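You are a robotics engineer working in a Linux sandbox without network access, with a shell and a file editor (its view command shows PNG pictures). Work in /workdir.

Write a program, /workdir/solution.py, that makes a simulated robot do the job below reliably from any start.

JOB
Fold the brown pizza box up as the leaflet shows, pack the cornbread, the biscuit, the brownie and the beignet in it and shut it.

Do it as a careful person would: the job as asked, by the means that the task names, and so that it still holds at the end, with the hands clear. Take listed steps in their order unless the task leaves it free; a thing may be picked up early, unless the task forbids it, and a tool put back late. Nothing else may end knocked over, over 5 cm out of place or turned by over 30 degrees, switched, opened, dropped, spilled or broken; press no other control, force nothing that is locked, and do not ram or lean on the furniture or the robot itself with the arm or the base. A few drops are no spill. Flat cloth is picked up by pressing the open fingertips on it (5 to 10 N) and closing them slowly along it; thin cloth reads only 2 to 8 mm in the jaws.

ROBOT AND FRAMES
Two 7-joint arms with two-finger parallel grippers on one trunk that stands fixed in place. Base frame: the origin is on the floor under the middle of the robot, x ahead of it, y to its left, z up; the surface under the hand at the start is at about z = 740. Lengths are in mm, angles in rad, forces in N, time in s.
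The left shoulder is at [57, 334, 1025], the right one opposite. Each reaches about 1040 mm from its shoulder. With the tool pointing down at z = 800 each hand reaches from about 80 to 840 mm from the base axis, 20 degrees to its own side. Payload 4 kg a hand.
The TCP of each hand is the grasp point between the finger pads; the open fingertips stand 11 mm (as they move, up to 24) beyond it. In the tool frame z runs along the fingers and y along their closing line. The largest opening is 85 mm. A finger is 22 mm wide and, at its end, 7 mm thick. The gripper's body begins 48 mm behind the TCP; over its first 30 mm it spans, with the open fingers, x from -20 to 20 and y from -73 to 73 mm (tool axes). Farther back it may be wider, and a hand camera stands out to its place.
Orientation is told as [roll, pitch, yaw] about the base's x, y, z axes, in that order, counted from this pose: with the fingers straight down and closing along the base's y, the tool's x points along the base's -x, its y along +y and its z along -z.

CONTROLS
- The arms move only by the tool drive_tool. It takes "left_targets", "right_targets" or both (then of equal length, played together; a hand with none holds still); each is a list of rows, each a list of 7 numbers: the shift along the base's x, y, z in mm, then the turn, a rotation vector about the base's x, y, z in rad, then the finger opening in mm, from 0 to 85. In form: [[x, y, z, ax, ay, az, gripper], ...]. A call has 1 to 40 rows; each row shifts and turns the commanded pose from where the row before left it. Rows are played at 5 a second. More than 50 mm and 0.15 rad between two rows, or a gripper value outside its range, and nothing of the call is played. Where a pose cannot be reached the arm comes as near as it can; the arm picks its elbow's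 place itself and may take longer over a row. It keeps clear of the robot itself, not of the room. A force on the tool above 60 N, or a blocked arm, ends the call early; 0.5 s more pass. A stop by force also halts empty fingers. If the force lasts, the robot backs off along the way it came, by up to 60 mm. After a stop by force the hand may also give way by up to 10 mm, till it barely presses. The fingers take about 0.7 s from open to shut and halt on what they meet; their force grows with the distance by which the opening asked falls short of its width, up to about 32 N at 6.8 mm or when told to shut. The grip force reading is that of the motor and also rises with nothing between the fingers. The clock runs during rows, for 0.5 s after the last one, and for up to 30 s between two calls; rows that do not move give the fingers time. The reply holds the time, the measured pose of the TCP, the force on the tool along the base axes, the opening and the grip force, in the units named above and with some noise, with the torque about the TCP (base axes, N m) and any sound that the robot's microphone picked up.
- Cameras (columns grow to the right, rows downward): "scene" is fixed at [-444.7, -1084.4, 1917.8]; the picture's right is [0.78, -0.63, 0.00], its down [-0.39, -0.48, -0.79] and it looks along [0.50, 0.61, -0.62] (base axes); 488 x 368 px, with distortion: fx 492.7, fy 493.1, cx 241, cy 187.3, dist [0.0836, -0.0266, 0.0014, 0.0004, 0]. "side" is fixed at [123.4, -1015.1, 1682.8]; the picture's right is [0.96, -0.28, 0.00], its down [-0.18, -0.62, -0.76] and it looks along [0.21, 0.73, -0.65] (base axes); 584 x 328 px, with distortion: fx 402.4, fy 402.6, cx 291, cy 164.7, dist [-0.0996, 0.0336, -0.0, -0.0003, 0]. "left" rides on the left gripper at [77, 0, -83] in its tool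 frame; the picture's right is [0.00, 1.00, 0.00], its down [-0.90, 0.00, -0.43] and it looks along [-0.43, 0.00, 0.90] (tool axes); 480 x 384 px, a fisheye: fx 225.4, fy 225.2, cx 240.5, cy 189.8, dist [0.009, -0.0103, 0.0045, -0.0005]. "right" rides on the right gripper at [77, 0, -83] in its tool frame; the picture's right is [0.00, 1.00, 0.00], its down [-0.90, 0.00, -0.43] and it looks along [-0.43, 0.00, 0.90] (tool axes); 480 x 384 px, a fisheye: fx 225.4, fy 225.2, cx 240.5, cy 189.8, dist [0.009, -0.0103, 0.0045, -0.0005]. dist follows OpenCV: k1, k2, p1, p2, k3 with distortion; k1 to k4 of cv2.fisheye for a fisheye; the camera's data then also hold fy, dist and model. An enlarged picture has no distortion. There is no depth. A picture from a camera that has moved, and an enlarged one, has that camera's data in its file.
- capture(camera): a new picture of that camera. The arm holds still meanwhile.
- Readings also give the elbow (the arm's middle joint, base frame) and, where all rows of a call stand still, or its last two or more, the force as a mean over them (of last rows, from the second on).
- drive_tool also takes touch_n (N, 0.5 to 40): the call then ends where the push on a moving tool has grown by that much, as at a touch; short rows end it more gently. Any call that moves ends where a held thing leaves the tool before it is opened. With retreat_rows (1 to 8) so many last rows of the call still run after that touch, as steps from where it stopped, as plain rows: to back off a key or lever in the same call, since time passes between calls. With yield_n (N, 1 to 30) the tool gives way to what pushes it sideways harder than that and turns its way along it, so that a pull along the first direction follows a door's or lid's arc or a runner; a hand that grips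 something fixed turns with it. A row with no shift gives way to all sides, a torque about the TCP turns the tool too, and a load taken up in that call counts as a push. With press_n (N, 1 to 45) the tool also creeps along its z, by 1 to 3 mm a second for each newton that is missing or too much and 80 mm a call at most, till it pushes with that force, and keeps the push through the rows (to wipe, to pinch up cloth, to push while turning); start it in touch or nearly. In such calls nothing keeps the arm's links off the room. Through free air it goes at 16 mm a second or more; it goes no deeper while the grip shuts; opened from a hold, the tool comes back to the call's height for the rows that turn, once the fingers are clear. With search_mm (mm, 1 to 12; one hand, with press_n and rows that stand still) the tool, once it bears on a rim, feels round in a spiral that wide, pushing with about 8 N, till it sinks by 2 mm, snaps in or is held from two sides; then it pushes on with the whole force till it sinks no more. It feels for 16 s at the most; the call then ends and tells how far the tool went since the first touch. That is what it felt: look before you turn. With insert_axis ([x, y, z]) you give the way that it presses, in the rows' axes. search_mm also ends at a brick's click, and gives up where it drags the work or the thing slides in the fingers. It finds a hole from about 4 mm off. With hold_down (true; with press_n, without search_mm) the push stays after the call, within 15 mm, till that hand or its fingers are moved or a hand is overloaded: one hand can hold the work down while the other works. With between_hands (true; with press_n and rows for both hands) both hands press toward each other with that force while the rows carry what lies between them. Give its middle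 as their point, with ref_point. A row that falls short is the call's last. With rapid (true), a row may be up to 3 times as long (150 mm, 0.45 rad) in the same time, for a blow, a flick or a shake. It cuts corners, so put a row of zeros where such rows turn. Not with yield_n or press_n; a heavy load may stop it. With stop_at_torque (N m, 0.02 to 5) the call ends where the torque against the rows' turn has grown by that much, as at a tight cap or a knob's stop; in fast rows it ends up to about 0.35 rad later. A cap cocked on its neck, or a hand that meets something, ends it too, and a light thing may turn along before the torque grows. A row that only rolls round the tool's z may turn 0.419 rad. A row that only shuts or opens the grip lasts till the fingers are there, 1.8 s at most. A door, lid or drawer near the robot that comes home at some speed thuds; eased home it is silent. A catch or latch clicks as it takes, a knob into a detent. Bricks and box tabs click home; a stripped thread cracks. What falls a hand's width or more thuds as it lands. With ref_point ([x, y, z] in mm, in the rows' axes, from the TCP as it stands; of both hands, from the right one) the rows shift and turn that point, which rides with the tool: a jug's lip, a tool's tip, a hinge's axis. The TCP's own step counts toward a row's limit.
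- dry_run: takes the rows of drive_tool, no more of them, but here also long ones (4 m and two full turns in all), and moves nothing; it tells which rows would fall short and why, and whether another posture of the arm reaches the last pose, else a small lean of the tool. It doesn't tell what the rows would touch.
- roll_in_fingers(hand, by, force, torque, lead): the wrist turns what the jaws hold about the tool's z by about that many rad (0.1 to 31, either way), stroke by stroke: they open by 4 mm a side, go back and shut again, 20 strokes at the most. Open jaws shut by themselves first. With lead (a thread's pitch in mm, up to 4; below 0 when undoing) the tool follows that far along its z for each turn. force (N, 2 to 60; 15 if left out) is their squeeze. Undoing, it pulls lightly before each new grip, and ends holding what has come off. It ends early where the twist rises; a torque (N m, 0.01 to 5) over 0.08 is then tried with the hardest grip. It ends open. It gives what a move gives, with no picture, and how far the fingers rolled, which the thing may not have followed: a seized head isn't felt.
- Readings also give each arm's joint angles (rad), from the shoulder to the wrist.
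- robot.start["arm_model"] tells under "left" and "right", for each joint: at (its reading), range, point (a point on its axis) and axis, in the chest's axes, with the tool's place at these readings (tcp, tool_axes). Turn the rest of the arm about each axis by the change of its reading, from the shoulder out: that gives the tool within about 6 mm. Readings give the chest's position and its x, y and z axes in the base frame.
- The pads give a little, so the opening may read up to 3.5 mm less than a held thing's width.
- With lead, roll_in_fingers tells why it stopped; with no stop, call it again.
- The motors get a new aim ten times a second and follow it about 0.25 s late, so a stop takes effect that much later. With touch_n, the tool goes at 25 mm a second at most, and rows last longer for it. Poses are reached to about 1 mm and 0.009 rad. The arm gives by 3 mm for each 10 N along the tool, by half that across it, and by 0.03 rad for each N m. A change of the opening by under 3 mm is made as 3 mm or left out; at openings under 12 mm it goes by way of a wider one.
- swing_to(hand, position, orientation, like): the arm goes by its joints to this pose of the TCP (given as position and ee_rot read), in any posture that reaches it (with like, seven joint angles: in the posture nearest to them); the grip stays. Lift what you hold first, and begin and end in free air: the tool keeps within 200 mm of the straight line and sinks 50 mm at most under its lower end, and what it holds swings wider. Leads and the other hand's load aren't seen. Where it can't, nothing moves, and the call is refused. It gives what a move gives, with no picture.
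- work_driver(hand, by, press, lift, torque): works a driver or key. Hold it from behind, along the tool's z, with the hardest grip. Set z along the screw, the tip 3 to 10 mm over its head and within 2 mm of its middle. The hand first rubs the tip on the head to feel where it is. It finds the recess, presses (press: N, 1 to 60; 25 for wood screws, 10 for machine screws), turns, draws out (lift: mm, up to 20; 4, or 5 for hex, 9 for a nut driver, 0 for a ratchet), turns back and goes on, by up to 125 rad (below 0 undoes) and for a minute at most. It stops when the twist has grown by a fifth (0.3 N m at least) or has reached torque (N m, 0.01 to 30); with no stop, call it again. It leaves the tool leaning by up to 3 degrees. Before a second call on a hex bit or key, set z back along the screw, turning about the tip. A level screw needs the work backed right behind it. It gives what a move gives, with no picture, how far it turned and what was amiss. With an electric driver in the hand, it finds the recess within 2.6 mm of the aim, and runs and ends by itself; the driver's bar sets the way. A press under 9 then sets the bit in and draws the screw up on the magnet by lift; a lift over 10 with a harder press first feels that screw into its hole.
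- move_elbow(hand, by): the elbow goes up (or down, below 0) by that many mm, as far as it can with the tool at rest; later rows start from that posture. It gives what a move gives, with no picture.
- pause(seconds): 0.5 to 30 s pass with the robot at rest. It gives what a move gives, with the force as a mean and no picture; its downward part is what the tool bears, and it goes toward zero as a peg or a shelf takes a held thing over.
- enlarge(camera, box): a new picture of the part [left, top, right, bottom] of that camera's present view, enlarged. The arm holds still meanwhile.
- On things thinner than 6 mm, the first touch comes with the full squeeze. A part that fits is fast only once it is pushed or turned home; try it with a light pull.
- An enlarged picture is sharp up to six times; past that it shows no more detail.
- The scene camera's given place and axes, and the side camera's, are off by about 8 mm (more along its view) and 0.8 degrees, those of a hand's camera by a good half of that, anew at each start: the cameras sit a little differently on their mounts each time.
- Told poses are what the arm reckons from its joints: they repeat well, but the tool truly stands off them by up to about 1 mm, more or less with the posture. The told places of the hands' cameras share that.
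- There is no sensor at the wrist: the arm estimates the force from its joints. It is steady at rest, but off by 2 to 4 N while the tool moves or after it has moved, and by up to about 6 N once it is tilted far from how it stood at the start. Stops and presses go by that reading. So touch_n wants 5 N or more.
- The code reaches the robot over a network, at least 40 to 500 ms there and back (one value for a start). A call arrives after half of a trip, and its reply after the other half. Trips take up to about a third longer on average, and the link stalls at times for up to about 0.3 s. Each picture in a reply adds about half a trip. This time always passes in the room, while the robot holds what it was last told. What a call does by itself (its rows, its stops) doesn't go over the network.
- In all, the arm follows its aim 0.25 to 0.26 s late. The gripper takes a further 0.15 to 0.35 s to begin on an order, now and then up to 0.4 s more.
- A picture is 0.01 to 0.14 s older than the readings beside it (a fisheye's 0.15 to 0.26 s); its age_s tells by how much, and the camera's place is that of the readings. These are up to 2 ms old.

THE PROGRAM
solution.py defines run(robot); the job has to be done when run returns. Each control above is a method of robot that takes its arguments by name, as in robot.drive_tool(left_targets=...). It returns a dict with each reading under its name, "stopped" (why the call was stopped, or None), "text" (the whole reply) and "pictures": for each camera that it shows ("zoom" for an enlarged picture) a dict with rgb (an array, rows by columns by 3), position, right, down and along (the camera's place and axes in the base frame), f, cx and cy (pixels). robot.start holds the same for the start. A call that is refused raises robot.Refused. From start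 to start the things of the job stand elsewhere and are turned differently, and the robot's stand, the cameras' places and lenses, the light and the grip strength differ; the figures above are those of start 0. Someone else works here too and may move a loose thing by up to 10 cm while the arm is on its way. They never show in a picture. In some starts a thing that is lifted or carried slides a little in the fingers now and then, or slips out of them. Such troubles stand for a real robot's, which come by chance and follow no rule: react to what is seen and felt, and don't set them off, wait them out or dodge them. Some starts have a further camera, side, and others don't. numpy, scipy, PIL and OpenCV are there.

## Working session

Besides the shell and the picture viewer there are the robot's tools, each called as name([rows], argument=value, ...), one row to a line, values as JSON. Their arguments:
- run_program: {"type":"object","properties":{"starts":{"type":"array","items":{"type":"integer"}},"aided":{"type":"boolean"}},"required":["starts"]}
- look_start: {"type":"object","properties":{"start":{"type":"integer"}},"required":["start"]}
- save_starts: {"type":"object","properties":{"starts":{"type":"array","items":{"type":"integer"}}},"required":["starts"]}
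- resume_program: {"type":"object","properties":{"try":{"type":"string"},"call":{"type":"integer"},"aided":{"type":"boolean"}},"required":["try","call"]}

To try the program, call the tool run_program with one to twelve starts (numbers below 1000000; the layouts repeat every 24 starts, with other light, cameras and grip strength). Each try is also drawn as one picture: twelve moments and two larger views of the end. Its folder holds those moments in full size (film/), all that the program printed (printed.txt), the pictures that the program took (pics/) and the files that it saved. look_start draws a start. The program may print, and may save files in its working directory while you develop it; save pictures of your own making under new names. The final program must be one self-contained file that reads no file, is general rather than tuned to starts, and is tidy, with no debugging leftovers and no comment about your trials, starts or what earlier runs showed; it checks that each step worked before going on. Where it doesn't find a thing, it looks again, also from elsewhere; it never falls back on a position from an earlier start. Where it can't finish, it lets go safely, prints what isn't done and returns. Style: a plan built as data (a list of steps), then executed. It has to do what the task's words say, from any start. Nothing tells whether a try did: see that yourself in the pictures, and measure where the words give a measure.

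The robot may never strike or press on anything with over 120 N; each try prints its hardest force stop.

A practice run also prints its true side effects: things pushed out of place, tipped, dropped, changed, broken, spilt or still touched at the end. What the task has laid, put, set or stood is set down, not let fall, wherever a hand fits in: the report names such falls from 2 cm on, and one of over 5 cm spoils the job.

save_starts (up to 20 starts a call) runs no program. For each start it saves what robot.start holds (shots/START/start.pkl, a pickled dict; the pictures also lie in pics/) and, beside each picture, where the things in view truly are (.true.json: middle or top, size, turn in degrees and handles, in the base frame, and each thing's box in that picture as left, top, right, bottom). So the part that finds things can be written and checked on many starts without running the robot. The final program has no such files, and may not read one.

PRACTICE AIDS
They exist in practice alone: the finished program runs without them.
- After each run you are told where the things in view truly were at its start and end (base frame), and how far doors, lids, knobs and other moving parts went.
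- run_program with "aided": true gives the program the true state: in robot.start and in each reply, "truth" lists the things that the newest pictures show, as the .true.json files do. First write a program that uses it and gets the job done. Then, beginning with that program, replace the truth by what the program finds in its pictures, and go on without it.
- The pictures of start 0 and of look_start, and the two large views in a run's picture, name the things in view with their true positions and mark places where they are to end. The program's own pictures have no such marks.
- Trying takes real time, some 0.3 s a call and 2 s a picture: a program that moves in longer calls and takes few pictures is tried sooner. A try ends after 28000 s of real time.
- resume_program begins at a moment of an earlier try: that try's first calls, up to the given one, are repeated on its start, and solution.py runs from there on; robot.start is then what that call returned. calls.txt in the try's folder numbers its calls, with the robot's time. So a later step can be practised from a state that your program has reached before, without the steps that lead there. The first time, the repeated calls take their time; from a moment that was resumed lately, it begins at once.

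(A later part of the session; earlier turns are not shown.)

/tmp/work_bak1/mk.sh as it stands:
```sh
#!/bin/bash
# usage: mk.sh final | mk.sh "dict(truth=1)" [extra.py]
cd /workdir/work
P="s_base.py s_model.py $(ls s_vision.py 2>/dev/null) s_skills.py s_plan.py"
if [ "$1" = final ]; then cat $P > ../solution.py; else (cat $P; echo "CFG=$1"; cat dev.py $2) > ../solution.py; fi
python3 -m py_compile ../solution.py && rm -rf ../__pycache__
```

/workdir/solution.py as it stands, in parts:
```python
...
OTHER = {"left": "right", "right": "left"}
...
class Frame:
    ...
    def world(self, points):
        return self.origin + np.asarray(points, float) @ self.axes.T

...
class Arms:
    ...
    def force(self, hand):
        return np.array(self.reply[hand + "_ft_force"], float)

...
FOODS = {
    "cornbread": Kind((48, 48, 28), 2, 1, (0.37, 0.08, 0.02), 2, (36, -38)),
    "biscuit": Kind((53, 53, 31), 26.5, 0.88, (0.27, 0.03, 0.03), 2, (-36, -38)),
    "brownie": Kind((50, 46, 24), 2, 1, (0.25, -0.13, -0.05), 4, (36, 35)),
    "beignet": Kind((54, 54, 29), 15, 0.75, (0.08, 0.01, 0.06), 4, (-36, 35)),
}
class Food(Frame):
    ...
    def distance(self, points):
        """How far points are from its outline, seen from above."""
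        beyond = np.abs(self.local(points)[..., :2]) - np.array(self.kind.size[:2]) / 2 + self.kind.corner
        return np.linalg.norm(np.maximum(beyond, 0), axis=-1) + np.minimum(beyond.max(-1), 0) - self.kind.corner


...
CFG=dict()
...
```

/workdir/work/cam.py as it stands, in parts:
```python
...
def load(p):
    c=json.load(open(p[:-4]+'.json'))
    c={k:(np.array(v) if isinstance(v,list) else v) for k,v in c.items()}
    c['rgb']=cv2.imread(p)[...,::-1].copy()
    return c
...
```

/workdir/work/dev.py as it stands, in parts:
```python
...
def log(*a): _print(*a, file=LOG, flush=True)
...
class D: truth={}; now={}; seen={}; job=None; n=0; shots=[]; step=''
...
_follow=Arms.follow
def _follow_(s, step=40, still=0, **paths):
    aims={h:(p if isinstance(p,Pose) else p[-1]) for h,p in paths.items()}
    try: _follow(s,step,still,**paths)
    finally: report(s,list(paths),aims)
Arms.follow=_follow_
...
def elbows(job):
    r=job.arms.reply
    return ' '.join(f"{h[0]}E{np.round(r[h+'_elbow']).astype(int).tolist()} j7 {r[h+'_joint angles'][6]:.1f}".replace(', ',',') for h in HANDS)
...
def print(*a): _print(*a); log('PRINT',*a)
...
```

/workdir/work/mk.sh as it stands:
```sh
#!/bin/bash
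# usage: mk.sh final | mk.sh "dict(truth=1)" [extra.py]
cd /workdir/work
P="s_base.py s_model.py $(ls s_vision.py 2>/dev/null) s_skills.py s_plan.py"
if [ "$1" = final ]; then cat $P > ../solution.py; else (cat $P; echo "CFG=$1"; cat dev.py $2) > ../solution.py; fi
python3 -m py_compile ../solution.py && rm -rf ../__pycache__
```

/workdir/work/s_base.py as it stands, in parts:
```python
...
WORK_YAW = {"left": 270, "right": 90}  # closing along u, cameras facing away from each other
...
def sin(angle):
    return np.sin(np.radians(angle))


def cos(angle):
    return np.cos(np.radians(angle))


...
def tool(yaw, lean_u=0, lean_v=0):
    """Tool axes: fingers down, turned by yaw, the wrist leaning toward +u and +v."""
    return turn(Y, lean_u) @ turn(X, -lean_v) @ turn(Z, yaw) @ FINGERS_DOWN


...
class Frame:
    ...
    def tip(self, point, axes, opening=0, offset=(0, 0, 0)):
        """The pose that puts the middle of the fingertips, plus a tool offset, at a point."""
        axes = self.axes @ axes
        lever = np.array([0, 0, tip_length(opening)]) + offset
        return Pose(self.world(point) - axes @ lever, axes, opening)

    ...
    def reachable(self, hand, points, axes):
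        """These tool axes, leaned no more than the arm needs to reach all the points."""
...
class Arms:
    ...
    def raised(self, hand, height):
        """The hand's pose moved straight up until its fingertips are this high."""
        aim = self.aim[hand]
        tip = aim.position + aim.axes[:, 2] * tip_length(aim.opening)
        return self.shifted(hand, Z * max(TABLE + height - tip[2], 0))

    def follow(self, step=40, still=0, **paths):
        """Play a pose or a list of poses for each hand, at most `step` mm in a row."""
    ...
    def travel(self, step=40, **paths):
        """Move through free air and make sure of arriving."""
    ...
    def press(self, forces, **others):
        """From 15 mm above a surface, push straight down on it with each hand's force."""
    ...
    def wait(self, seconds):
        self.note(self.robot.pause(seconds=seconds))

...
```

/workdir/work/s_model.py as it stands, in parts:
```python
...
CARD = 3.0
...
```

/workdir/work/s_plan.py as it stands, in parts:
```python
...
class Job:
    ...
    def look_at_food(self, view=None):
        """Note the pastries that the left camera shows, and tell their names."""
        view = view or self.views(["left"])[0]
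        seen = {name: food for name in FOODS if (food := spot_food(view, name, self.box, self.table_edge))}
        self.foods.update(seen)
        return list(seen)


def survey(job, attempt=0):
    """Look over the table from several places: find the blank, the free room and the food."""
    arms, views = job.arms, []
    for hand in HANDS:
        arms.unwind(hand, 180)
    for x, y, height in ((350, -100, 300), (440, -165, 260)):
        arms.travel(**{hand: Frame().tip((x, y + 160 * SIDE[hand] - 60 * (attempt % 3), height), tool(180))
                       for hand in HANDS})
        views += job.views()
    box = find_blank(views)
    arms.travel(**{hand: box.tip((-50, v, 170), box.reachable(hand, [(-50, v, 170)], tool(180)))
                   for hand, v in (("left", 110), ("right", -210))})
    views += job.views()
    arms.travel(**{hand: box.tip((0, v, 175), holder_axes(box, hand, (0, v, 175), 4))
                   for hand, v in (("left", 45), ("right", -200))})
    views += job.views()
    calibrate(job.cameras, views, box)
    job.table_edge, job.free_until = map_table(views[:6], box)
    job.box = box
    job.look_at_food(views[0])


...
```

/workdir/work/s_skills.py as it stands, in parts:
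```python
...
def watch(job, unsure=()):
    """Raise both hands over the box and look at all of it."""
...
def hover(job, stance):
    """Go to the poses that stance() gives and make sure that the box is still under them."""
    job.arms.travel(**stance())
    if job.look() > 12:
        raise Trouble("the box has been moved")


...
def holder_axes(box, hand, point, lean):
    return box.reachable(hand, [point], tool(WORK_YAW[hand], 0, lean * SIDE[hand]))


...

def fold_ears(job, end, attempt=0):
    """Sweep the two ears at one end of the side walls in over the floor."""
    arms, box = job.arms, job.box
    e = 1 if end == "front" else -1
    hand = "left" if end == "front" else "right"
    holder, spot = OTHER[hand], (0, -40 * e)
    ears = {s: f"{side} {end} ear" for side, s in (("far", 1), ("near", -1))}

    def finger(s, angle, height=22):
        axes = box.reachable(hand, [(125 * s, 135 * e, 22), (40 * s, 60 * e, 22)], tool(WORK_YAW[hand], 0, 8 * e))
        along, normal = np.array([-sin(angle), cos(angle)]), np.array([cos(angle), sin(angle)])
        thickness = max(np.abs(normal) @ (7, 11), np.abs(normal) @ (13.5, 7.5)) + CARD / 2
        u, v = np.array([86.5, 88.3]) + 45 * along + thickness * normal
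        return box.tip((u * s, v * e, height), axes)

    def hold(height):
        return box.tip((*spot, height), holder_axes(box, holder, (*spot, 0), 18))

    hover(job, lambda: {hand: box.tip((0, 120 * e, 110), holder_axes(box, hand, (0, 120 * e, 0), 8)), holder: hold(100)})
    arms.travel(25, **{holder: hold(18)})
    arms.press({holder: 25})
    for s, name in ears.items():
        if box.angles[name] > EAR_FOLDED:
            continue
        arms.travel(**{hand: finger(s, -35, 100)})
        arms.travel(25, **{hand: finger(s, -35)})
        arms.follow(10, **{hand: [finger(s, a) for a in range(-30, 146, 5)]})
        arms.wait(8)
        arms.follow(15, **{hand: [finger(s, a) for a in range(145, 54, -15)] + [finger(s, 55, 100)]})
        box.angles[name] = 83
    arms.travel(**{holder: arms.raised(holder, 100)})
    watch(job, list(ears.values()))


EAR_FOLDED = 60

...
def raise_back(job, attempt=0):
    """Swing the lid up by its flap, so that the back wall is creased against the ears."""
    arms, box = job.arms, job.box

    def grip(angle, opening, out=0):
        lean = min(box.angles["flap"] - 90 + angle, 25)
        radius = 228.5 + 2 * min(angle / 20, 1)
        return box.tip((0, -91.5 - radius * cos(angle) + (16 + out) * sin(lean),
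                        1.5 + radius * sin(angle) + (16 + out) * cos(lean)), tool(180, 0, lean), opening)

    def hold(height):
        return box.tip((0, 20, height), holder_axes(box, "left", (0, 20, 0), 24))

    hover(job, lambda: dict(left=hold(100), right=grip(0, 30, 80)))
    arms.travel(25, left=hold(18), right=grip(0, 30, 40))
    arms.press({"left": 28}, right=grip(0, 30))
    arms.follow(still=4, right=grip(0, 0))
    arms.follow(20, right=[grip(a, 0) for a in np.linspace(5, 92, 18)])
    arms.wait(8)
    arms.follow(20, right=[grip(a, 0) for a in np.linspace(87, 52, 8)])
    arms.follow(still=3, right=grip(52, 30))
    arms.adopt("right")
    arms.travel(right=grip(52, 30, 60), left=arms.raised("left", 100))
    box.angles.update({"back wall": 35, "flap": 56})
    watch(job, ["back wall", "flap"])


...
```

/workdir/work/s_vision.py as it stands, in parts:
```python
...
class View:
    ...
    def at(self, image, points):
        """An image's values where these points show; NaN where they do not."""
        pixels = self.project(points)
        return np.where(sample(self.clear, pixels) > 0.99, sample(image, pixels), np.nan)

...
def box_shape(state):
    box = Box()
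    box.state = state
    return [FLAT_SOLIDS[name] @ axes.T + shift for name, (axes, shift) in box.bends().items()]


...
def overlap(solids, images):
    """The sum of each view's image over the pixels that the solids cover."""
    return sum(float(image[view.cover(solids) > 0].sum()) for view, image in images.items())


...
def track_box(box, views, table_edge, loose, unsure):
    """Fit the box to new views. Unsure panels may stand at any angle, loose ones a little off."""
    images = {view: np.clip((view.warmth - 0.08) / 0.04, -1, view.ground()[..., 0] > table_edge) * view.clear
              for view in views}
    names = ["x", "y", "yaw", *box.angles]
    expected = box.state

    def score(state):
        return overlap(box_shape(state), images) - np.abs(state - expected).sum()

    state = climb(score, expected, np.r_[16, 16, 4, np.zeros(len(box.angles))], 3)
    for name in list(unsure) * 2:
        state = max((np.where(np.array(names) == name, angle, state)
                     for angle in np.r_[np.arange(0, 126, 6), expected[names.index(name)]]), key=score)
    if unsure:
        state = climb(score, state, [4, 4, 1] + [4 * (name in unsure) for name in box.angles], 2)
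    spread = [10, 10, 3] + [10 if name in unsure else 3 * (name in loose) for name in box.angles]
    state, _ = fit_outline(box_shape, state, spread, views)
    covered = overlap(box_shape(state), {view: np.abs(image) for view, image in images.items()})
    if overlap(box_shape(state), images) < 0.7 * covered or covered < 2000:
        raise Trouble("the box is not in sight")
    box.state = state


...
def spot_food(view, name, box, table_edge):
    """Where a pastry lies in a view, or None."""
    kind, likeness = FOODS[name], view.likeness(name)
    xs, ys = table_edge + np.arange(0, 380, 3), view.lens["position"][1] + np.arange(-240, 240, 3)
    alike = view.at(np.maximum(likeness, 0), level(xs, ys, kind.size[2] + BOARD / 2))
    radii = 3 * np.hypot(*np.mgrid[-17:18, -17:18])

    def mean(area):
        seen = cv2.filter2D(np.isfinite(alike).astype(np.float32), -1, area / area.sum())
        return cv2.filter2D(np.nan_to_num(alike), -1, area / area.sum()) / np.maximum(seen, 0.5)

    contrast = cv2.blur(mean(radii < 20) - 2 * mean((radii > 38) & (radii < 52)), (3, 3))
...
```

```bash
cd /workdir; awk '/===== 5/,0' runs/026_start35/log.txt | grep -v "^ t.* tra .*| *$" | sed -n '9,26p' | cut -c1-190; echo; grep -B7 -A3 "PRINT fold" runs/026_start40/log.txt | cut -c1-220; echo; grep -B6 -A12 "PRINT pack" runs/026_start32/log.txt | grep -v "^ t.* tra .*| *$" | cut -c1-200; for s in 32 33 40; do grep "set pack\|GRIP" runs/026_start$s/log.txt | sed 's/np.float64//g' | grep -o " w[0-9/]*\|lean=[0-9]*" | tr '\n' ' '; echo; done
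```

```text
 t296  roll_front:857 l[-1,191,43] F[-1,4,1] w0/32 | FR5 IW36 WT17
 t299  roll_front:858 l[-1,153,76] F[-0,5,0] w0/33 | FR29 IW42 WT21
 t301  roll_front:859 l[-1,87,80] F[-1,2,3] w38/1 | FR81 FW80 IW41 NW80 WT20 ffe88 nfe87
 t303  roll_front:861 l[-0,75,52] F[0,-1,4] w38/1 e[-1,-1,4] | FR88 IW76 WT23 ffe89 nfe89
 t305  roll_front:863 l[-0,71,48] F[-1,2,12] w39/3 e[-0,-4,12] | FR91 IW90 WT18 ffe92 nfe92
 t306  roll_front:863 l[-0,72,46] F[-3,6,20] w39/7 e[-0,-4,17] | FW81 IW98 NW81 WT17
 t308  roll_front:863 l[-0,74,43] F[-5,5,24] w33/9 e[-1,-5,21] | FW82 IW104 NW82 WT20
 t309  roll_front:863 l[-0,77,41] F[-3,2,24] w28/22 e[-0,-6,22] | FR89 FW83 IW110 NW83 WT21 ffe90 nfe90
 t311  roll_front:863 l[-0,79,40] F[-3,-3,23] w24/33 e[-0,-8,22] | FR90 FW84 IW116 NW84 WT23
 t313 set roll_front:864 l[0,81,38] F[-3,-2,22] w20/33 e[-0,-6,20] | FW86 IW120 NW86 WT28 box(529,-280,741,1,0)
 t314  roll_front:865 l[-0,83,34] F[-5,3,26] w16/32 e[-0,-5,22] | FW87 IW125 NW87 WT37
 t316 tra roll_front:871 r[-3,-27,71] F[1,2,0] w0/33 | FW88 IW122 NW88 WT57 box(530,-281,741,1,0)
 t318  roll_front:872 r[-68,85,90] F[3,-4,-2] w0/33 e[1,-4,-1] | IW120 WT60 box(530,-281,742,1,0)
 t319 tra roll_front:873 r[-69,88,78] F[1,-1,2] w0/33 | IW119 box(530,-281,741,1,0)
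 t321 pre roll_front:874 r[-69,89,63] F[1,1,5] w0/33 | 
 t322 pre roll_front:874 r[-69,89,60] F[-2,-1,28] w0/31 e[1,0,11] | BW-1 FW89 IW98 NW89 WT82 box(530,-281,742,1,0) !heard: click, click
 t323 pre roll_front:874 r[-69,89,59] F[-2,-1,37] w0/31 e[2,0,15] | IW91 WT90 box(530,-281,742,1,1)
 t324 pre roll_front:874 r[-69,89,59] F[-1,-1,41] w0/31 e[2,0,17] | IW89 WT92

 t130 tra fold_ears:815 r[125,-115,22] F[1,-2,-1] w0/18 | 
 t138  fold_ears:816 r[47,-61,22] F[-1,-3,2] w0/18 | fbe138
 t146  fold_ears:817 l[1,39,5] F[-4,6,27] w0/13 r[47,-62,22] F[-1,-2,1] w0/19 | FW83
 t150  fold_ears:818 r[59,-126,100] F[-1,-1,-1] w0/19 | FW82 box(385,-212,741,0,0) fbe82
 t152 tra fold_ears:814 r[-126,-116,100] F[1,-2,-2] w0/18 | 
 t154 tra fold_ears:815 r[-126,-115,22] F[1,-0,-1] w0/18 | 
 t161  fold_ears:816 r[-41,-79,26] F[0,-2,-1] w0/18 e[6,-18,4] | NW105 WT0 box(418,-194,742,13,0) fbe81 nbe3 !stopped in row 34 (left hand): the force on the tool passed its limit at 60 N (the readings are from after the
PRINT fold the back ears in: stopped in row 34 (left hand): the force on the tool passed its limit at 60 N (the readings are from after the stop); the commanded pose is now the measured one
 t164 tra recover:1115 l[9,43,129] F[0,-0,0] w0/18 r[-43,-79,130] F[2,-3,-1] w0/18 | NW86 box(424,-195,742,15,0)
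 t165 tra watch:663 l[9,43,131] F[-0,-1,0] w0/18 r[-43,-79,130] F[2,-3,-1] w0/18 | 
 t167 tra watch:666 l[0,45,174] F[-0,-1,2] w0/19 r[1,-200,175] F[0,-1,-2] w0/18 | 

FOOD 50 beig[409.9 180.3  -1.5]r10e[-0.1  1.3] 
GRIP Grip(heading=np.float64(268.514847663049), lean=0, width=54)
FOOD 51 beig[409.6 179.    1.6]r10e[-0.4 -0. ] 
 t600 set pack:1033 l[-14,244,24] F[-0,1,2] w51/3 |  !stopped in row 4 (left hand): the held thing left the tool; the commanded pose is now the measured one
PRINT pack the beignet: stopped in row 4 (left hand): the held thing left the tool; the commanded pose is now the measured one
 t602 set let_go:202 l[-14,244,28] F[-0,1,1] w70/0 | 
LOOK 52 [421.6 -64.2  -0.7] err [-0.2  0.4 -0.2] lE[195,151,1381] j7 -2.2 rE[127,-406,1433] j7 0.3 
FOOD 53 beig[410.2 179.6  -0.4]r10e[0.2 0.6] 
GRIP Grip(heading=np.float64(269.6445398530833), lean=0, width=54)
FOOD 54 beig[409.8 180.1  -1.3]r10e[-0.2  1.1] 
GRIP Grip(heading=np.float64(268.70531091569904), lean=0, width=54)
lean=0  w lean=0  w  w47/2 lean=0  w lean=0  w  w52/1  w51/8 lean=0  w lean=0  w  w41/2 lean=0  w lean=0  w  w51/3 lean=0  w lean=0  w  w51/2 
lean=0  w lean=0  w  w46/5 lean=0  w lean=0  w  w51/0  w50/10 lean=0  w lean=0  w  w42/2 lean=0  w lean=0  w  w53/1 lean=0  w lean=0  w  w51/0  w49/8 
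lean=0  w lean=0  w  w47/2 lean=10  w lean=10  w  w52/0  w51/5 lean=0  w lean=0  w  w47/2 lean=4  w lean=4  w  w51/3 
```

```bash
cd /workdir; awk '/===== 5/,0' runs/026_start35/log.txt | grep -v "^ t.* tra .*| *$" | sed -n '27,36p' | cut -c1-190; grep -n "" runs/026_start40/calls.txt | awk -F: '{print $2 $3 $4}' | grep -E " 15[0-9]\.| 16[0-2]\." | cut -c1-150 | head; grep -B1 -A6 "===== 10" runs/026_start33/log.txt | cut -c1-150;  head -3 runs/026_start33/calls.txt | cut -c1-200
```

```text
 t333  roll_front:875 l[1,86,25] F[-1,4,15] w10/17 r[-69,89,59] F[-1,-1,41] w0/31 | FW90 IW86 NW90 WT94 box(530,-281,742,0,1)
 t335 tra roll_front:876 r[-0,-29,130] F[-0,1,-0] w0/33 | BW0 box(531,-281,742,0,0)
 t338 set let_go:202 l[3,86,28] F[-0,0,-0] w45/0 e[3,-2,13] | WT93 box(530,-281,742,0,0)
LOOK 17 [ 528.6 -279.     0.3] err [-1.7  2.1  0. ] FR=126 WT=90 IW=90 lE[279,67,1269] j7 -2.4 rE[279,-366,1382] j7 -1.0 
LOOK 18 [ 527.7 -282.6   -0.4] err [-2.7 -1.4 -0.8] lE[332,166,1300] j7 -0.8 rE[302,-334,1369] j7 -1.1 
 t352 pre roll_front:852 r[0,-30,5] F[-1,0,9] w0/31 e[-0,0,4] l[1,221,-1] F[-2,2,7] w0/34 e[0,-0,4] | box(530,-281,741,0,0)
 t354 pre roll_front:852 r[0,-30,5] F[-6,1,31] w0/31 e[1,0,15] | 
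 t354 pre roll_front:852 r[0,-30,5] F[-5,1,34] w0/31 e[2,0,17] | 
 t357  roll_front:854 l[1,201,-1] F[-1,5,5] w0/33 e[1,1,4] r[1,-30,4] F[-5,-3,34] w0/31 e[2,-3,17] | box(531,-281,741,0,0)
 t360  roll_front:855 l[0,174,45] F[-0,0,-1] w0/33 | 
86 152.3 s drive_tool
87 153.9 s drive_tool
88 161.2 s drive_tool
  -> True {'FR': 90, 'WT': 90, 'IW': 90, 'BW': 41, 'flap': 27, 'NW': 90, 'nwg': 88, 'nbe': 83, 'nfe': 90, 'FW': 90, 'fwg': 90, 'fbe': 84, 'ffe': 90}
===== 10 pack the cornbread t487.8 real 785
 t490 tra seek:966 l[-77,225,190] F[-1,-0,1] w0/27 | 
FOOD 31 corn[400.1 187.4   0.7]r10e[ 2.1 -0.6] bisc[394.6 104.3  -0. ]r10e[0.6 0.3] brow[484.7 183.3  78.5]r10e[ 1.7 -0.7] beig[478.8  99.1   4.1]r10e
GRIP Grip(heading=np.float64(270.7429793258758), lean=0, width=48)
 t493 tra pack:1024 l[-76,256,132] F[-1,1,2] w60/0 | 
FOOD 32 corn[399.3 186.6   1.8]r10e[ 1.3 -1.4] brow[485.5 180.5  84.8]r10e[ 2.5 -3.5] beig[291. 294.   0.]r0e[-188.  195.] 
GRIP Grip(heading=np.float64(271.77844199868537), lean=0, width=48)
1 5.6 s drive_tool
2 11.2 s drive_tool
3 13.3 s drive_tool
```

```bash
cd /workdir/work; python3 - <<'E'
d=open('dev.py').read()
d=d.replace('''    try: _follow(s,step,still,**paths)
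''','''    n=max(1 if isinstance(p,Pose) else len(p) for p in paths.values()); k=CFG.get('fine')
    if k and n>k+1:
        for i in range(0,n,k): _follow_(s,step,still*(i+k>=n),**{h:p[i:i+k] for h,p in paths.items()}); log('     ',elbows(D.job),*[np.array(s.reply[h+'_joint angles']) for h in paths],'Fo',s.force(OTHER[list(paths)[0]]))
        return
    try: _follow(s,step,still,**paths)
''')
open('dev.py','w').write(d)
E
cat > res.py <<'E'
# usage: res.py RUN STEP [last] [extra cfg] [extra.py] : build solution.py to resume RUN at the start of plan step STEP; prints the call number
import sys,re,pickle,subprocess,numpy as np
run,step=sys.argv[1],int(sys.argv[2]); last=int(sys.argv[3]) if len(sys.argv)>3 else 99
L=open(f'/workdir/runs/{run}/log.txt').read().split('\n'); i=next(k for k,l in enumerate(L) if l.startswith(f'===== {step} '))
n=[int(l.split()[1]) for l in L[:i] if l.startswith(('LOOK','FOOD'))][-1]
d=pickle.load(open(f'/workdir/runs/{run}/look{n:03d}.pkl','rb'))
def plain(o):
    if isinstance(o,dict): return {k:plain(v) for k,v in o.items()}
    if isinstance(o,(list,tuple,np.ndarray)): return [plain(v) for v in o]
    return o if isinstance(o,(bool,str,type(None))) else bool(o) if isinstance(o,np.bool_) else round(float(o),2)
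C=[l.split() for l in open(f'/workdir/runs/{run}/calls.txt') if l[0].isdigit()]
call=max(int(c[0]) for c in C if c[3].startswith('drive') and float(c[1])<=d['t']+.06)
cfg=f"dict(first={step},last={last},job={plain(d['job'])},{sys.argv[4] if len(sys.argv)>4 else ''})"
subprocess.run(['/workdir/work/mk.sh',cfg,*sys.argv[5:]]); print('resume',run,'call',call,'t',d['t'])
E
python3 - <<'E'
s=open('s_vision.py').read()
s=s.replace('''        return overlap(box_shape(state), images) - np.abs(state - expected).sum()''','''        return overlap(box_shape(state), images) - 3 * np.abs(state - expected).sum()''')
s=s.replace('''        state = max((np.where(np.array(names) == name, angle, state)
                     for angle in np.r_[np.arange(0, 126, 6), expected[names.index(name)]]), key=score)''','''        state = max((np.where(np.array(names) == name, angle, state)
                     for angle in np.arange(box.angles[name] + 6, -6, -6)), key=score)''')
s=s.replace("xs, ys = table_edge + np.arange(0, 380, 3), view","xs, ys = table_edge + np.arange(6, 380, 3), view")
open('s_vision.py','w').write(s)
p=open('s_plan.py').read()
old=p[p.index('        seen = {name: food for'):p.index('def survey')]
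p=p.replace(old,'''        seen = []
        for name in FOODS:
            food, known = spot_food(view, name, self.box, self.table_edge), self.foods.get(name)
            hidden = known and np.isnan(view.at(view.warmth, [known.world((0, 0, 35))]))[0]
            if food and not (hidden and known.distance(food.origin) > 0):
                self.foods[name] = food
                seen.append(name)
        return seen


''')
open('s_plan.py','w').write(p)
k=open('s_skills.py').read()
k=k.replace('watch(job, ["back wall", "flap"])','watch(job, ["back wall"])'); open('s_skills.py','w').write(k)
E
sed -i 's/^G\[._last.\]=\[False\]/G["View"].at=lambda s,i,p:np.zeros(1); &/' smoke.py; ./mk.sh "dict()" && python3 smoke.py; python3 res.py 026_start40 3 4 fine=3
```

```text
The box is folded, packed and shut.
246 calls
resume 026_start40 call 72 t 120.2
```

resume_program(try="026_start40", call=72, aided=true)

```text
start 40: the program ran to its end; ended at 248 s after 101 calls; force stops 1, the hardest at 60 N; side effects: none; picture: runs/027_start40/film.png
truly, at the start (base frame, mm): brown pizza box middle [403.0, -256.0, 741.0], turned 174.0 degrees; cornbread middle [378.0, 295.0, 764.0], turned -175.0 degrees; brown pizza box inside top [403.0, -257.0, 743.0], turned 174.0 degrees; biscuit middle [293.0, 294.0, 765.0], turned -179.0 degrees; brownie middle [379.0, 210.0, 762.0], turned 178.0 degrees; beignet middle [294.0, 209.0, 764.0], turned -172.0 degrees; box leaflet middle [539.0, 235.0, 873.0], turned -90.0 degrees; brown pizza box left front ear middle [530.0, -152.0, 741.0], turned to -0.0 degrees (shut 90.0, open 0.0); brown pizza box inner wall middle [423.0, -76.0, 741.0], turned to -0.0 degrees (shut 90.0, open 0.0); brown pizza box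 wall top middle [420.0, -106.0, 741.0], turned to -0.0 degrees (shut 90.0, open 0.0); brown pizza box front wall middle [417.0, -137.0, 741.0], turned to -0.0 degrees (shut 90.0, open 0.0); brown pizza box left side middle [516.0, -268.0, 741.0], turned to -0.0 degrees (shut 90.0, open 0.0); blue serving board middle [336.0, 252.0, 745.0], turned -179.0 degrees; brown pizza box right front ear middle [303.0, -126.0, 741.0], turned to -0.0 degrees (shut 90.0, open 0.0); brown pizza box right side middle [290.0, -243.0, 741.0], turned to -0.0 degrees (shut 90.0, open 0.0); brown pizza box left back ear middle [503.0, -385.0, 741.0], turned to 0.0 degrees (shut 90.0, open 0.0)
truly, at the end (base frame, mm): brown pizza box middle [393.0, -209.0, 741.0], turned -175.0 degrees; cornbread middle [378.0, 295.0, 764.0], turned -175.0 degrees; brown pizza box inside top [393.0, -210.0, 743.0], turned -175.0 degrees; biscuit middle [293.0, 294.0, 765.0], turned -179.0 degrees; brownie middle [379.0, 210.0, 762.0], turned 178.0 degrees; beignet middle [294.0, 209.0, 764.0], turned -172.0 degrees; brown pizza box right side middle [302.0, -216.0, 769.0], turned to 80.3 degrees (shut 90.0, open 0.0); brown pizza box left side middle [483.0, -201.0, 769.0], turned to 81.4 degrees (shut 90.0, open 0.0); brown pizza box lid middle [412.0, -441.0, 741.0], turned to -0.0 degrees (shut 90.0, open 0.0); brown pizza box right back ear middle [338.0, -304.0, 774.0], turned to 85.7 degrees (shut 90.0, open 0.0); brown pizza box right front ear middle [287.0, -100.0, 768.0], turned to -9.6 degrees (shut 90.0, open 0.0); brown pizza box left front ear middle [476.0, -84.0, 768.0], turned to -6.3 degrees (shut 90.0, open 0.0); brown pizza box front wall middle [382.0, -90.0, 742.0], turned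 to 0.8 degrees (shut 90.0, open 0.0); brown pizza box left back ear middle [462.0, -296.0, 773.0], turned to 80.8 degrees (shut 90.0, open 0.0); brown pizza box back wall middle [403.0, -327.0, 741.0], turned to 0.0 degrees (shut 90.0, open 0.0); brown pizza box right lid wing middle [309.0, -453.0, 742.0], turned to 0.3 degrees (shut 90.0, open 0.0)
truly, parts that move: brown pizza box left front ear turns from 90 (shut) to 0 (open) degrees: -0 at the start, -19.1 to 0.1 on the way, -6.3 at the end; brown pizza box inner wall turns from 90 (shut) to 0 (open) degrees: -0 at the start, -0 to -0 on the way, -0 at the end; brown pizza box wall top turns from 90 (shut) to 0 (open) degrees: -0 at the start, -0 to 0.7 on the way, 0.6 at the end; brown pizza box front wall turns from 90 (shut) to 0 (open) degrees: -0 at the start, -0.1 to 2.9 on the way, 0.8 at the end; brown pizza box left side turns from 90 (shut) to 0 (open) degrees: -0 at the start, -0 to 143.2 on the way, 81.4 at the end; brown pizza box right front ear turns from 90 (shut) to 0 (open) degrees: -0 at the start, -23.8 to 0.1 on the way, -9.6 at the end; brown pizza box right side turns from 90 (shut) to 0 (open) degrees: -0 at the start, -0 to 144.9 on the way, 80.3 at the end; brown pizza box left back ear turns from 90 (shut) to 0 (open) degrees: 0 at the start, -19.1 to 138.1 on the way, 80.8 at the end
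fold the back ears in: stopped in row 3 (left hand): the force on the tool passed its limit at 60 N (the readings are from after the stop); the commanded pose is now the measured one
The box is folded, packed and shut.
```

```bash
cd /workdir; grep -B26 "PRINT fold" runs/027_start40/log.txt | cut -c1-200 | sed 's/_follow_:[0-9]*//'
```

```text
      lE[284,108,1303] j7 -2.2 rE[302,-292,1367] j7 -0.8 [ 0.2  0.6  0.4  2.1 -0.7  0.6 -0.8] Fo [-3.4  4.  26. ]
 t156  fold_ears:818 r[58,-127,101] F[1,-1,-4] w0/18 | 
      lE[284,108,1303] j7 -2.2 rE[248,-286,1399] j7 -1.0 [ 0.3  0.5  0.6  2.  -0.5  0.8 -1. ] Fo [-3.4  4.2 26.4]
 t158 tra fold_ears:814 r[-127,-115,101] F[0,-1,-1] w0/18 | 
 t160 tra fold_ears:815 r[-126,-116,22] F[0,-0,0] w0/18 | 
 t161  fold_ears:816 r[-117,-125,22] F[-0,-1,0] w0/18 | nbe-5
      lE[284,108,1303] j7 -2.2 rE[293,-316,1375] j7 -0.6 [ 0.1  0.6  0.5  2.4 -0.6  0.7 -0.6] Fo [-3.2  3.9 26.4]
 t162  fold_ears:816 r[-106,-133,22] F[1,-2,0] w0/18 | NW89 nbe5
      lE[284,108,1303] j7 -2.2 rE[298,-318,1372] j7 -0.6 [ 0.1  0.6  0.5  2.3 -0.6  0.7 -0.6] Fo [-3.4  4.  26.6]
 t163  fold_ears:816 r[-94,-136,22] F[-2,-2,-0] w0/18 | NW93 nbe13
      lE[284,108,1303] j7 -2.2 rE[301,-317,1369] j7 -0.7 [ 0.1  0.6  0.5  2.3 -0.6  0.7 -0.7] Fo [-3.2  4.  26.2]
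 t164  fold_ears:816 r[-84,-137,22] F[-5,-3,-2] w0/18 | BW-1 NW100 box(386,-212,742,0,0) lid1 nbe16
      lE[284,108,1303] j7 -2.2 rE[306,-315,1366] j7 -0.7 [ 0.1  0.6  0.5  2.3 -0.6  0.7 -0.7] Fo [-2.8  3.5 26. ]
 t166  fold_ears:816 r[-74,-136,22] F[-6,-7,-2] w0/18 e[-3,-3,-0] | BW-5 FR2 NW112 box(389,-212,743,1,1) lid4
      lE[284,108,1304] j7 -2.2 rE[310,-311,1363] j7 -0.7 [ 0.1  0.6  0.5  2.2 -0.6  0.8 -0.7] Fo [-1.2  4.  26.4]
 t167  fold_ears:816 r[-62,-131,22] F[-9,-10,2] w0/18 e[-3,-4,0] | BW-9 NW121 box(393,-210,745,3,2) lid7 nbe17
      lE[283,108,1304] j7 -2.2 rE[312,-305,1361] j7 -0.7 [ 0.1  0.6  0.5  2.2 -0.6  0.8 -0.7] Fo [-0.2  5.9 27.6]
 t168  fold_ears:816 r[-53,-125,23] F[-10,-20,7] w0/18 e[-4,-8,1] | BW-10 NW124 box(397,-207,745,5,2) lid8 nbe18
      lE[283,109,1305] j7 -2.2 rE[313,-298,1360] j7 -0.8 [ 0.1  0.6  0.5  2.2 -0.6  0.8 -0.8] Fo [ 2.2 10.  28.3]
 t169  fold_ears:816 r[-46,-115,26] F[-11,-24,12] w0/18 e[-3,-10,4] | BW-11 FR3 box(402,-203,745,7,2) nbe19
      lE[282,109,1305] j7 -2.2 rE[311,-291,1361] j7 -0.8 [ 0.2  0.6  0.5  2.1 -0.6  0.8 -0.8] Fo [ 3.8 13.8 28.5]
 t170  fold_ears:816 r[-42,-107,26] F[-12,-26,17] w0/18 e[-3,-13,5] | box(404,-200,745,9,3)
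      lE[282,109,1306] j7 -2.2 rE[309,-285,1361] j7 -0.8 [ 0.2  0.6  0.5  2.1 -0.6  0.8 -0.8] Fo [ 4.2 15.7 29.3]
 t172  fold_ears:816 r[-43,-96,26] F[-11,-30,15] w0/18 e[-3,-14,4] | BW-10 box(407,-197,745,11,2)
      lE[282,109,1306] j7 -2.2 rE[307,-278,1362] j7 -0.9 [ 0.2  0.6  0.5  2.1 -0.6  0.8 -0.9] Fo [ 4.5 16.3 29.6]
 t173  fold_ears:816 r[-39,-83,25] F[-1,-2,-1] w0/18 e[3,-12,3] | BW0 FR0 NW104 box(419,-195,741,14,0) nbe2 !stopped in row 3 (left hand): the force on the tool passed its limit at 60 N (the readings 
PRINT fold the back ears in: stopped in row 3 (left hand): the force on the tool passed its limit at 60 N (the readings are from after the stop); the commanded pose is now the measured one
```

```bash
cd /workdir; grep "fold_ears:816" runs/027_start40/log.txt | sed -n '1,7p;24,32p' | cut -c1-150 | sed 's/fold_ears:816//'; cat work/gm.py | head -30
```

```text
 t130   r[117,-124,22] F[-1,-0,-2] w0/18 | 
 t132   r[106,-131,22] F[2,-1,-3] w0/19 | fbe0
 t133   r[94,-135,22] F[2,0,-1] w0/18 | FW89 fbe9
 t134   r[83,-136,22] F[2,-1,-1] w0/18 | FW92 fbe20
 t135   r[71,-134,23] F[2,-1,-1] w0/18 | fbe35
 t136   r[58,-127,22] F[2,-2,-1] w0/18 | fbe51
 t138   r[49,-117,22] F[2,-3,0] w0/18 | fbe68
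 t219   r[-118,-125,23] F[1,-3,-1] w0/18 | 
 t220   r[-105,-132,22] F[-0,-1,-0] w0/19 | nbe8
 t221   r[-94,-135,22] F[0,-1,1] w0/18 | NW90 nbe15
 t222   r[-83,-136,23] F[-2,-1,-2] w0/18 | NW95 nbe22
 t223   r[-72,-136,24] F[-5,-7,3] w0/18 | BW-2 FR1 NW98 box(389,-211,742,3,1) lid2 nbe26
 t224   r[-61,-132,25] F[-9,-11,7] w0/18 e[-3,-5,3] | BW-4 box(392,-209,743,4,1) lid3 nbe34
 t226   r[-50,-117,22] F[-3,-4,-2] w0/18 | BW0 NW92 box(394,-208,741,5,0) nbe61
 t227   r[-43,-105,22] F[1,-4,-3] w0/18 | nbe83
 t228   r[-40,-94,22] F[-0,-3,-0] w0/18 | NW91 nbe102
import numpy as np
from scipy.spatial.transform import Rotation as Rot
def bx(c,h,R=np.eye(3)): return (np.array(c,float),np.array(h,float),R)
def link(a,b,hx,ht):
    a=np.array(a,float);b=np.array(b,float);d=b-a;L=np.linalg.norm(d);d/=L
    R=np.array([[1,0,0],[0,d[1],d[0]],[0,-d[0],d[1]]])
    m=(a+b)/2
    return bx([0,m[0],m[1]],[hx,ht,L/2+ht*.7],R)
def gripper(w):
    dy=w/2-4.9; dz=np.sqrt(57.1**2-dy*dy); t=10.5+dz-43; Z=-138.5
    B={}
    ang=np.arctan2(37.6,43)-np.arctan2(dy,dz)
    k=np.array([30.6+31.5*np.cos(ang)+4.1*np.sin(ang),54.9+Z+31.5*np.sin(ang)-4.1*np.cos(ang)])
    for s in (1,-1):
        B[f'pad{s}']=bx([0,s*(w/2+3.5),t-18.75],[11,3.5,18.75])
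        B[f'back{s}']=bx([0,s*(w/2+10),t-25],[7.5,3.5,17])
        i0=np.array([12.7,61.4+Z]); i1=i0+[dy,dz]; o1=np.array([30.6,54.9+Z])+[dy,dz]
        f=lambda p:[s*p[0],p[1]]
        B[f'ik{s}']=link(f(i0),f(i1),19.5,6)
        B[f'of{s}']=link(f(k),f(o1),13.5,6)
        B[f'fo{s}']=link(f(i1),f(o1),8,6)
        B[f'ok{s}']=link(f([30.6,54.9+Z]),f(k),6,6)
    B['palm']=bx([0,0,-80],[20,42,16])
    B['body']=bx([0,0,-115],[37.5,37.5,25])
    B['wrist']=bx([0,0,-230],[43,43,90])
    B['cam']=bx([85,0,-100],[14,14,14],Rot.from_euler('y',-25,degrees=True).as_matrix())
    B['stalk']=bx([55,0,-116],[20,6,9])
    B['vis']=bx([57,0,-158],[22,46,20])
    B['blk']=bx([-40,0,-108],[10,20,22])
    return B
```

```bash
cd /workdir/work; python3 - <<'E'
k=open('s_skills.py').read()
old=k[k.index('def fold_ears('):k.index('EAR_FOLDED = 60')]
new='''def fold_ears(job, end, attempt=0):
    """Sweep the two ears at one end of the side walls in over the floor."""
    arms, box = job.arms, job.box
    e = 1 if end == "front" else -1
    hand = "left" if end == "front" else "right"
    holder = OTHER[hand]
    ears = {s: f"{side} {end} ear" for side, s in (("far", 1), ("near", -1))}

    def finger(s, angle, height=22):
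        axes = box.reachable(hand, [(125 * s, 135 * e, 22), (40 * s, 60 * e, 22)], tool(WORK_YAW[hand], 0, 8 * e))
        along, normal = np.array([-sin(angle), cos(angle)]), np.array([cos(angle), sin(angle)])
        thickness = max(np.abs(normal) @ (7, 11), np.abs(normal) @ (13.5, 7.5)) + CARD / 2
        u, v = np.array([86.5, 88.3]) + 45 * along + thickness * normal
        return box.tip((u * s, v * e, height), axes)

    def brace(s, height):
        """On the floor, with the knuckle where it keeps the wall from tipping in: there the ear would jam."""
        axes = holder_axes(box, holder, (54 * s, -44 * e, 0), 18)
        return box.tip((54 * s + 52 * axes[0, 2], -44 * e, height), axes)

    for s, name in ears.items():
        if box.angles[name] > EAR_FOLDED:
            continue
        hover(job, lambda: {hand: finger(s, -35, 110), holder: brace(s, 110)})
        arms.travel(25, **{hand: finger(s, -35), holder: brace(s, 18)})
        arms.press({holder: 28})
        arms.follow(10, **{hand: [finger(s, a) for a in range(-30, 146, 5)]})
        arms.wait(8)
        arms.follow(15, **{hand: [finger(s, a) for a in range(145, 54, -15)] + [finger(s, 55, 110)]})
        arms.travel(**{holder: arms.raised(holder, 110)})
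        box.angles[name] = 83
    watch(job, list(ears.values()))


'''
k=k.replace(old,new); open('s_skills.py','w').write(k)
E
./mk.sh "dict()" && python3 smoke.py; python3 res.py 026_start40 3 5 fine=3
```

```text
The box is folded, packed and shut.
250 calls
resume 026_start40 call 72 t 120.2
```

resume_program(try="026_start40", call=72, aided=true)

```text
start 40: the program ran to its end; ended at 269 s after 101 calls; force stops 0; side effects: none; picture: runs/028_start40/film.png
truly, at the start (base frame, mm): brown pizza box middle [403.0, -256.0, 741.0], turned 174.0 degrees; cornbread middle [378.0, 295.0, 764.0], turned -175.0 degrees; brown pizza box inside top [403.0, -257.0, 743.0], turned 174.0 degrees; biscuit middle [293.0, 294.0, 765.0], turned -179.0 degrees; brownie middle [379.0, 210.0, 762.0], turned 178.0 degrees; beignet middle [294.0, 209.0, 764.0], turned -172.0 degrees; box leaflet middle [539.0, 235.0, 873.0], turned -90.0 degrees; brown pizza box left front ear middle [530.0, -152.0, 741.0], turned to -0.0 degrees (shut 90.0, open 0.0); brown pizza box inner wall middle [423.0, -76.0, 741.0], turned to -0.0 degrees (shut 90.0, open 0.0); brown pizza box wall top middle [420.0, -106.0, 741.0], turned to -0.0 degrees (shut 90.0, open 0.0); brown pizza box front wall middle [417.0, -137.0, 741.0], turned to -0.0 degrees (shut 90.0, open 0.0); brown pizza box left side middle [516.0, -268.0, 741.0], turned to -0.0 degrees (shut 90.0, open 0.0); blue serving board middle [336.0, 252.0, 745.0], turned -179.0 degrees; brown pizza box right front ear middle [303.0, -126.0, 741.0], turned to -0.0 degrees (shut 90.0, open 0.0); brown pizza box right side middle [290.0, -243.0, 741.0], turned to -0.0 degrees (shut 90.0, open 0.0);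 brown pizza box left back ear middle [503.0, -385.0, 741.0], turned to 0.0 degrees (shut 90.0, open 0.0)
truly, at the end (base frame, mm): brown pizza box middle [384.0, -211.0, 741.0], turned 180.0 degrees; cornbread middle [378.0, 295.0, 764.0], turned -175.0 degrees; brown pizza box inside top [384.0, -213.0, 743.0], turned 180.0 degrees; biscuit middle [293.0, 294.0, 765.0], turned -179.0 degrees; brownie middle [379.0, 210.0, 762.0], turned 178.0 degrees; beignet middle [294.0, 209.0, 764.0], turned -172.0 degrees; brown pizza box left front ear middle [448.0, -118.0, 774.0], turned to 80.5 degrees (shut 90.0, open 0.0); brown pizza box right front ear middle [322.0, -119.0, 773.0], turned to 81.0 degrees (shut 90.0, open 0.0); brown pizza box left side middle [477.0, -211.0, 769.0], turned to 78.3 degrees (shut 90.0, open 0.0); brown pizza box right side middle [293.0, -211.0, 769.0], turned to 80.4 degrees (shut 90.0, open 0.0); brown pizza box lid middle [384.0, -445.0, 742.0], turned to -0.1 degrees (shut 90.0, open 0.0); brown pizza box left back ear middle [448.0, -305.0, 774.0], turned to 79.8 degrees (shut 90.0, open 0.0); brown pizza box right back ear middle [322.0, -304.0, 773.0], turned to 80.3 degrees (shut 90.0, open 0.0); brown pizza box front wall middle [384.0, -92.0, 742.0], turned to 0.0 degrees (shut 90.0, open 0.0); brown pizza box back wall middle [384.0, -331.0, 742.0], turned to 0.1 degrees (shut 90.0, open 0.0); brown pizza box wall top middle [384.0, -61.0, 742.0], turned to 0.6 degrees (shut 90.0, open 0.0)
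truly, parts that move: brown pizza box left front ear turns from 90 (shut) to 0 (open) degrees: -0 at the start, -6.4 to 137 on the way, 80.5 at the end; brown pizza box inner wall turns from 90 (shut) to 0 (open) degrees: -0 at the start, -0 to -0 on the way, -0 at the end; brown pizza box wall top turns from 90 (shut) to 0 (open) degrees: -0 at the start, -0 to 0.7 on the way, 0.6 at the end; brown pizza box front wall turns from 90 (shut) to 0 (open) degrees: -0 at the start, -0 to -0 on the way, 0 at the end; brown pizza box left side turns from 90 (shut) to 0 (open) degrees: -0 at the start, -0 to 84.2 on the way, 78.3 at the end; brown pizza box right front ear turns from 90 (shut) to 0 (open) degrees: -0 at the start, -9.8 to 137.1 on the way, 81 at the end; brown pizza box right side turns from 90 (shut) to 0 (open) degrees: -0 at the start, -0 to 85.4 on the way, 80.4 at the end; brown pizza box left back ear turns from 90 (shut) to 0 (open) degrees: 0 at the start, -6.4 to 135.7 on the way, 79.8 at the end
The box is folded, packed and shut.
```

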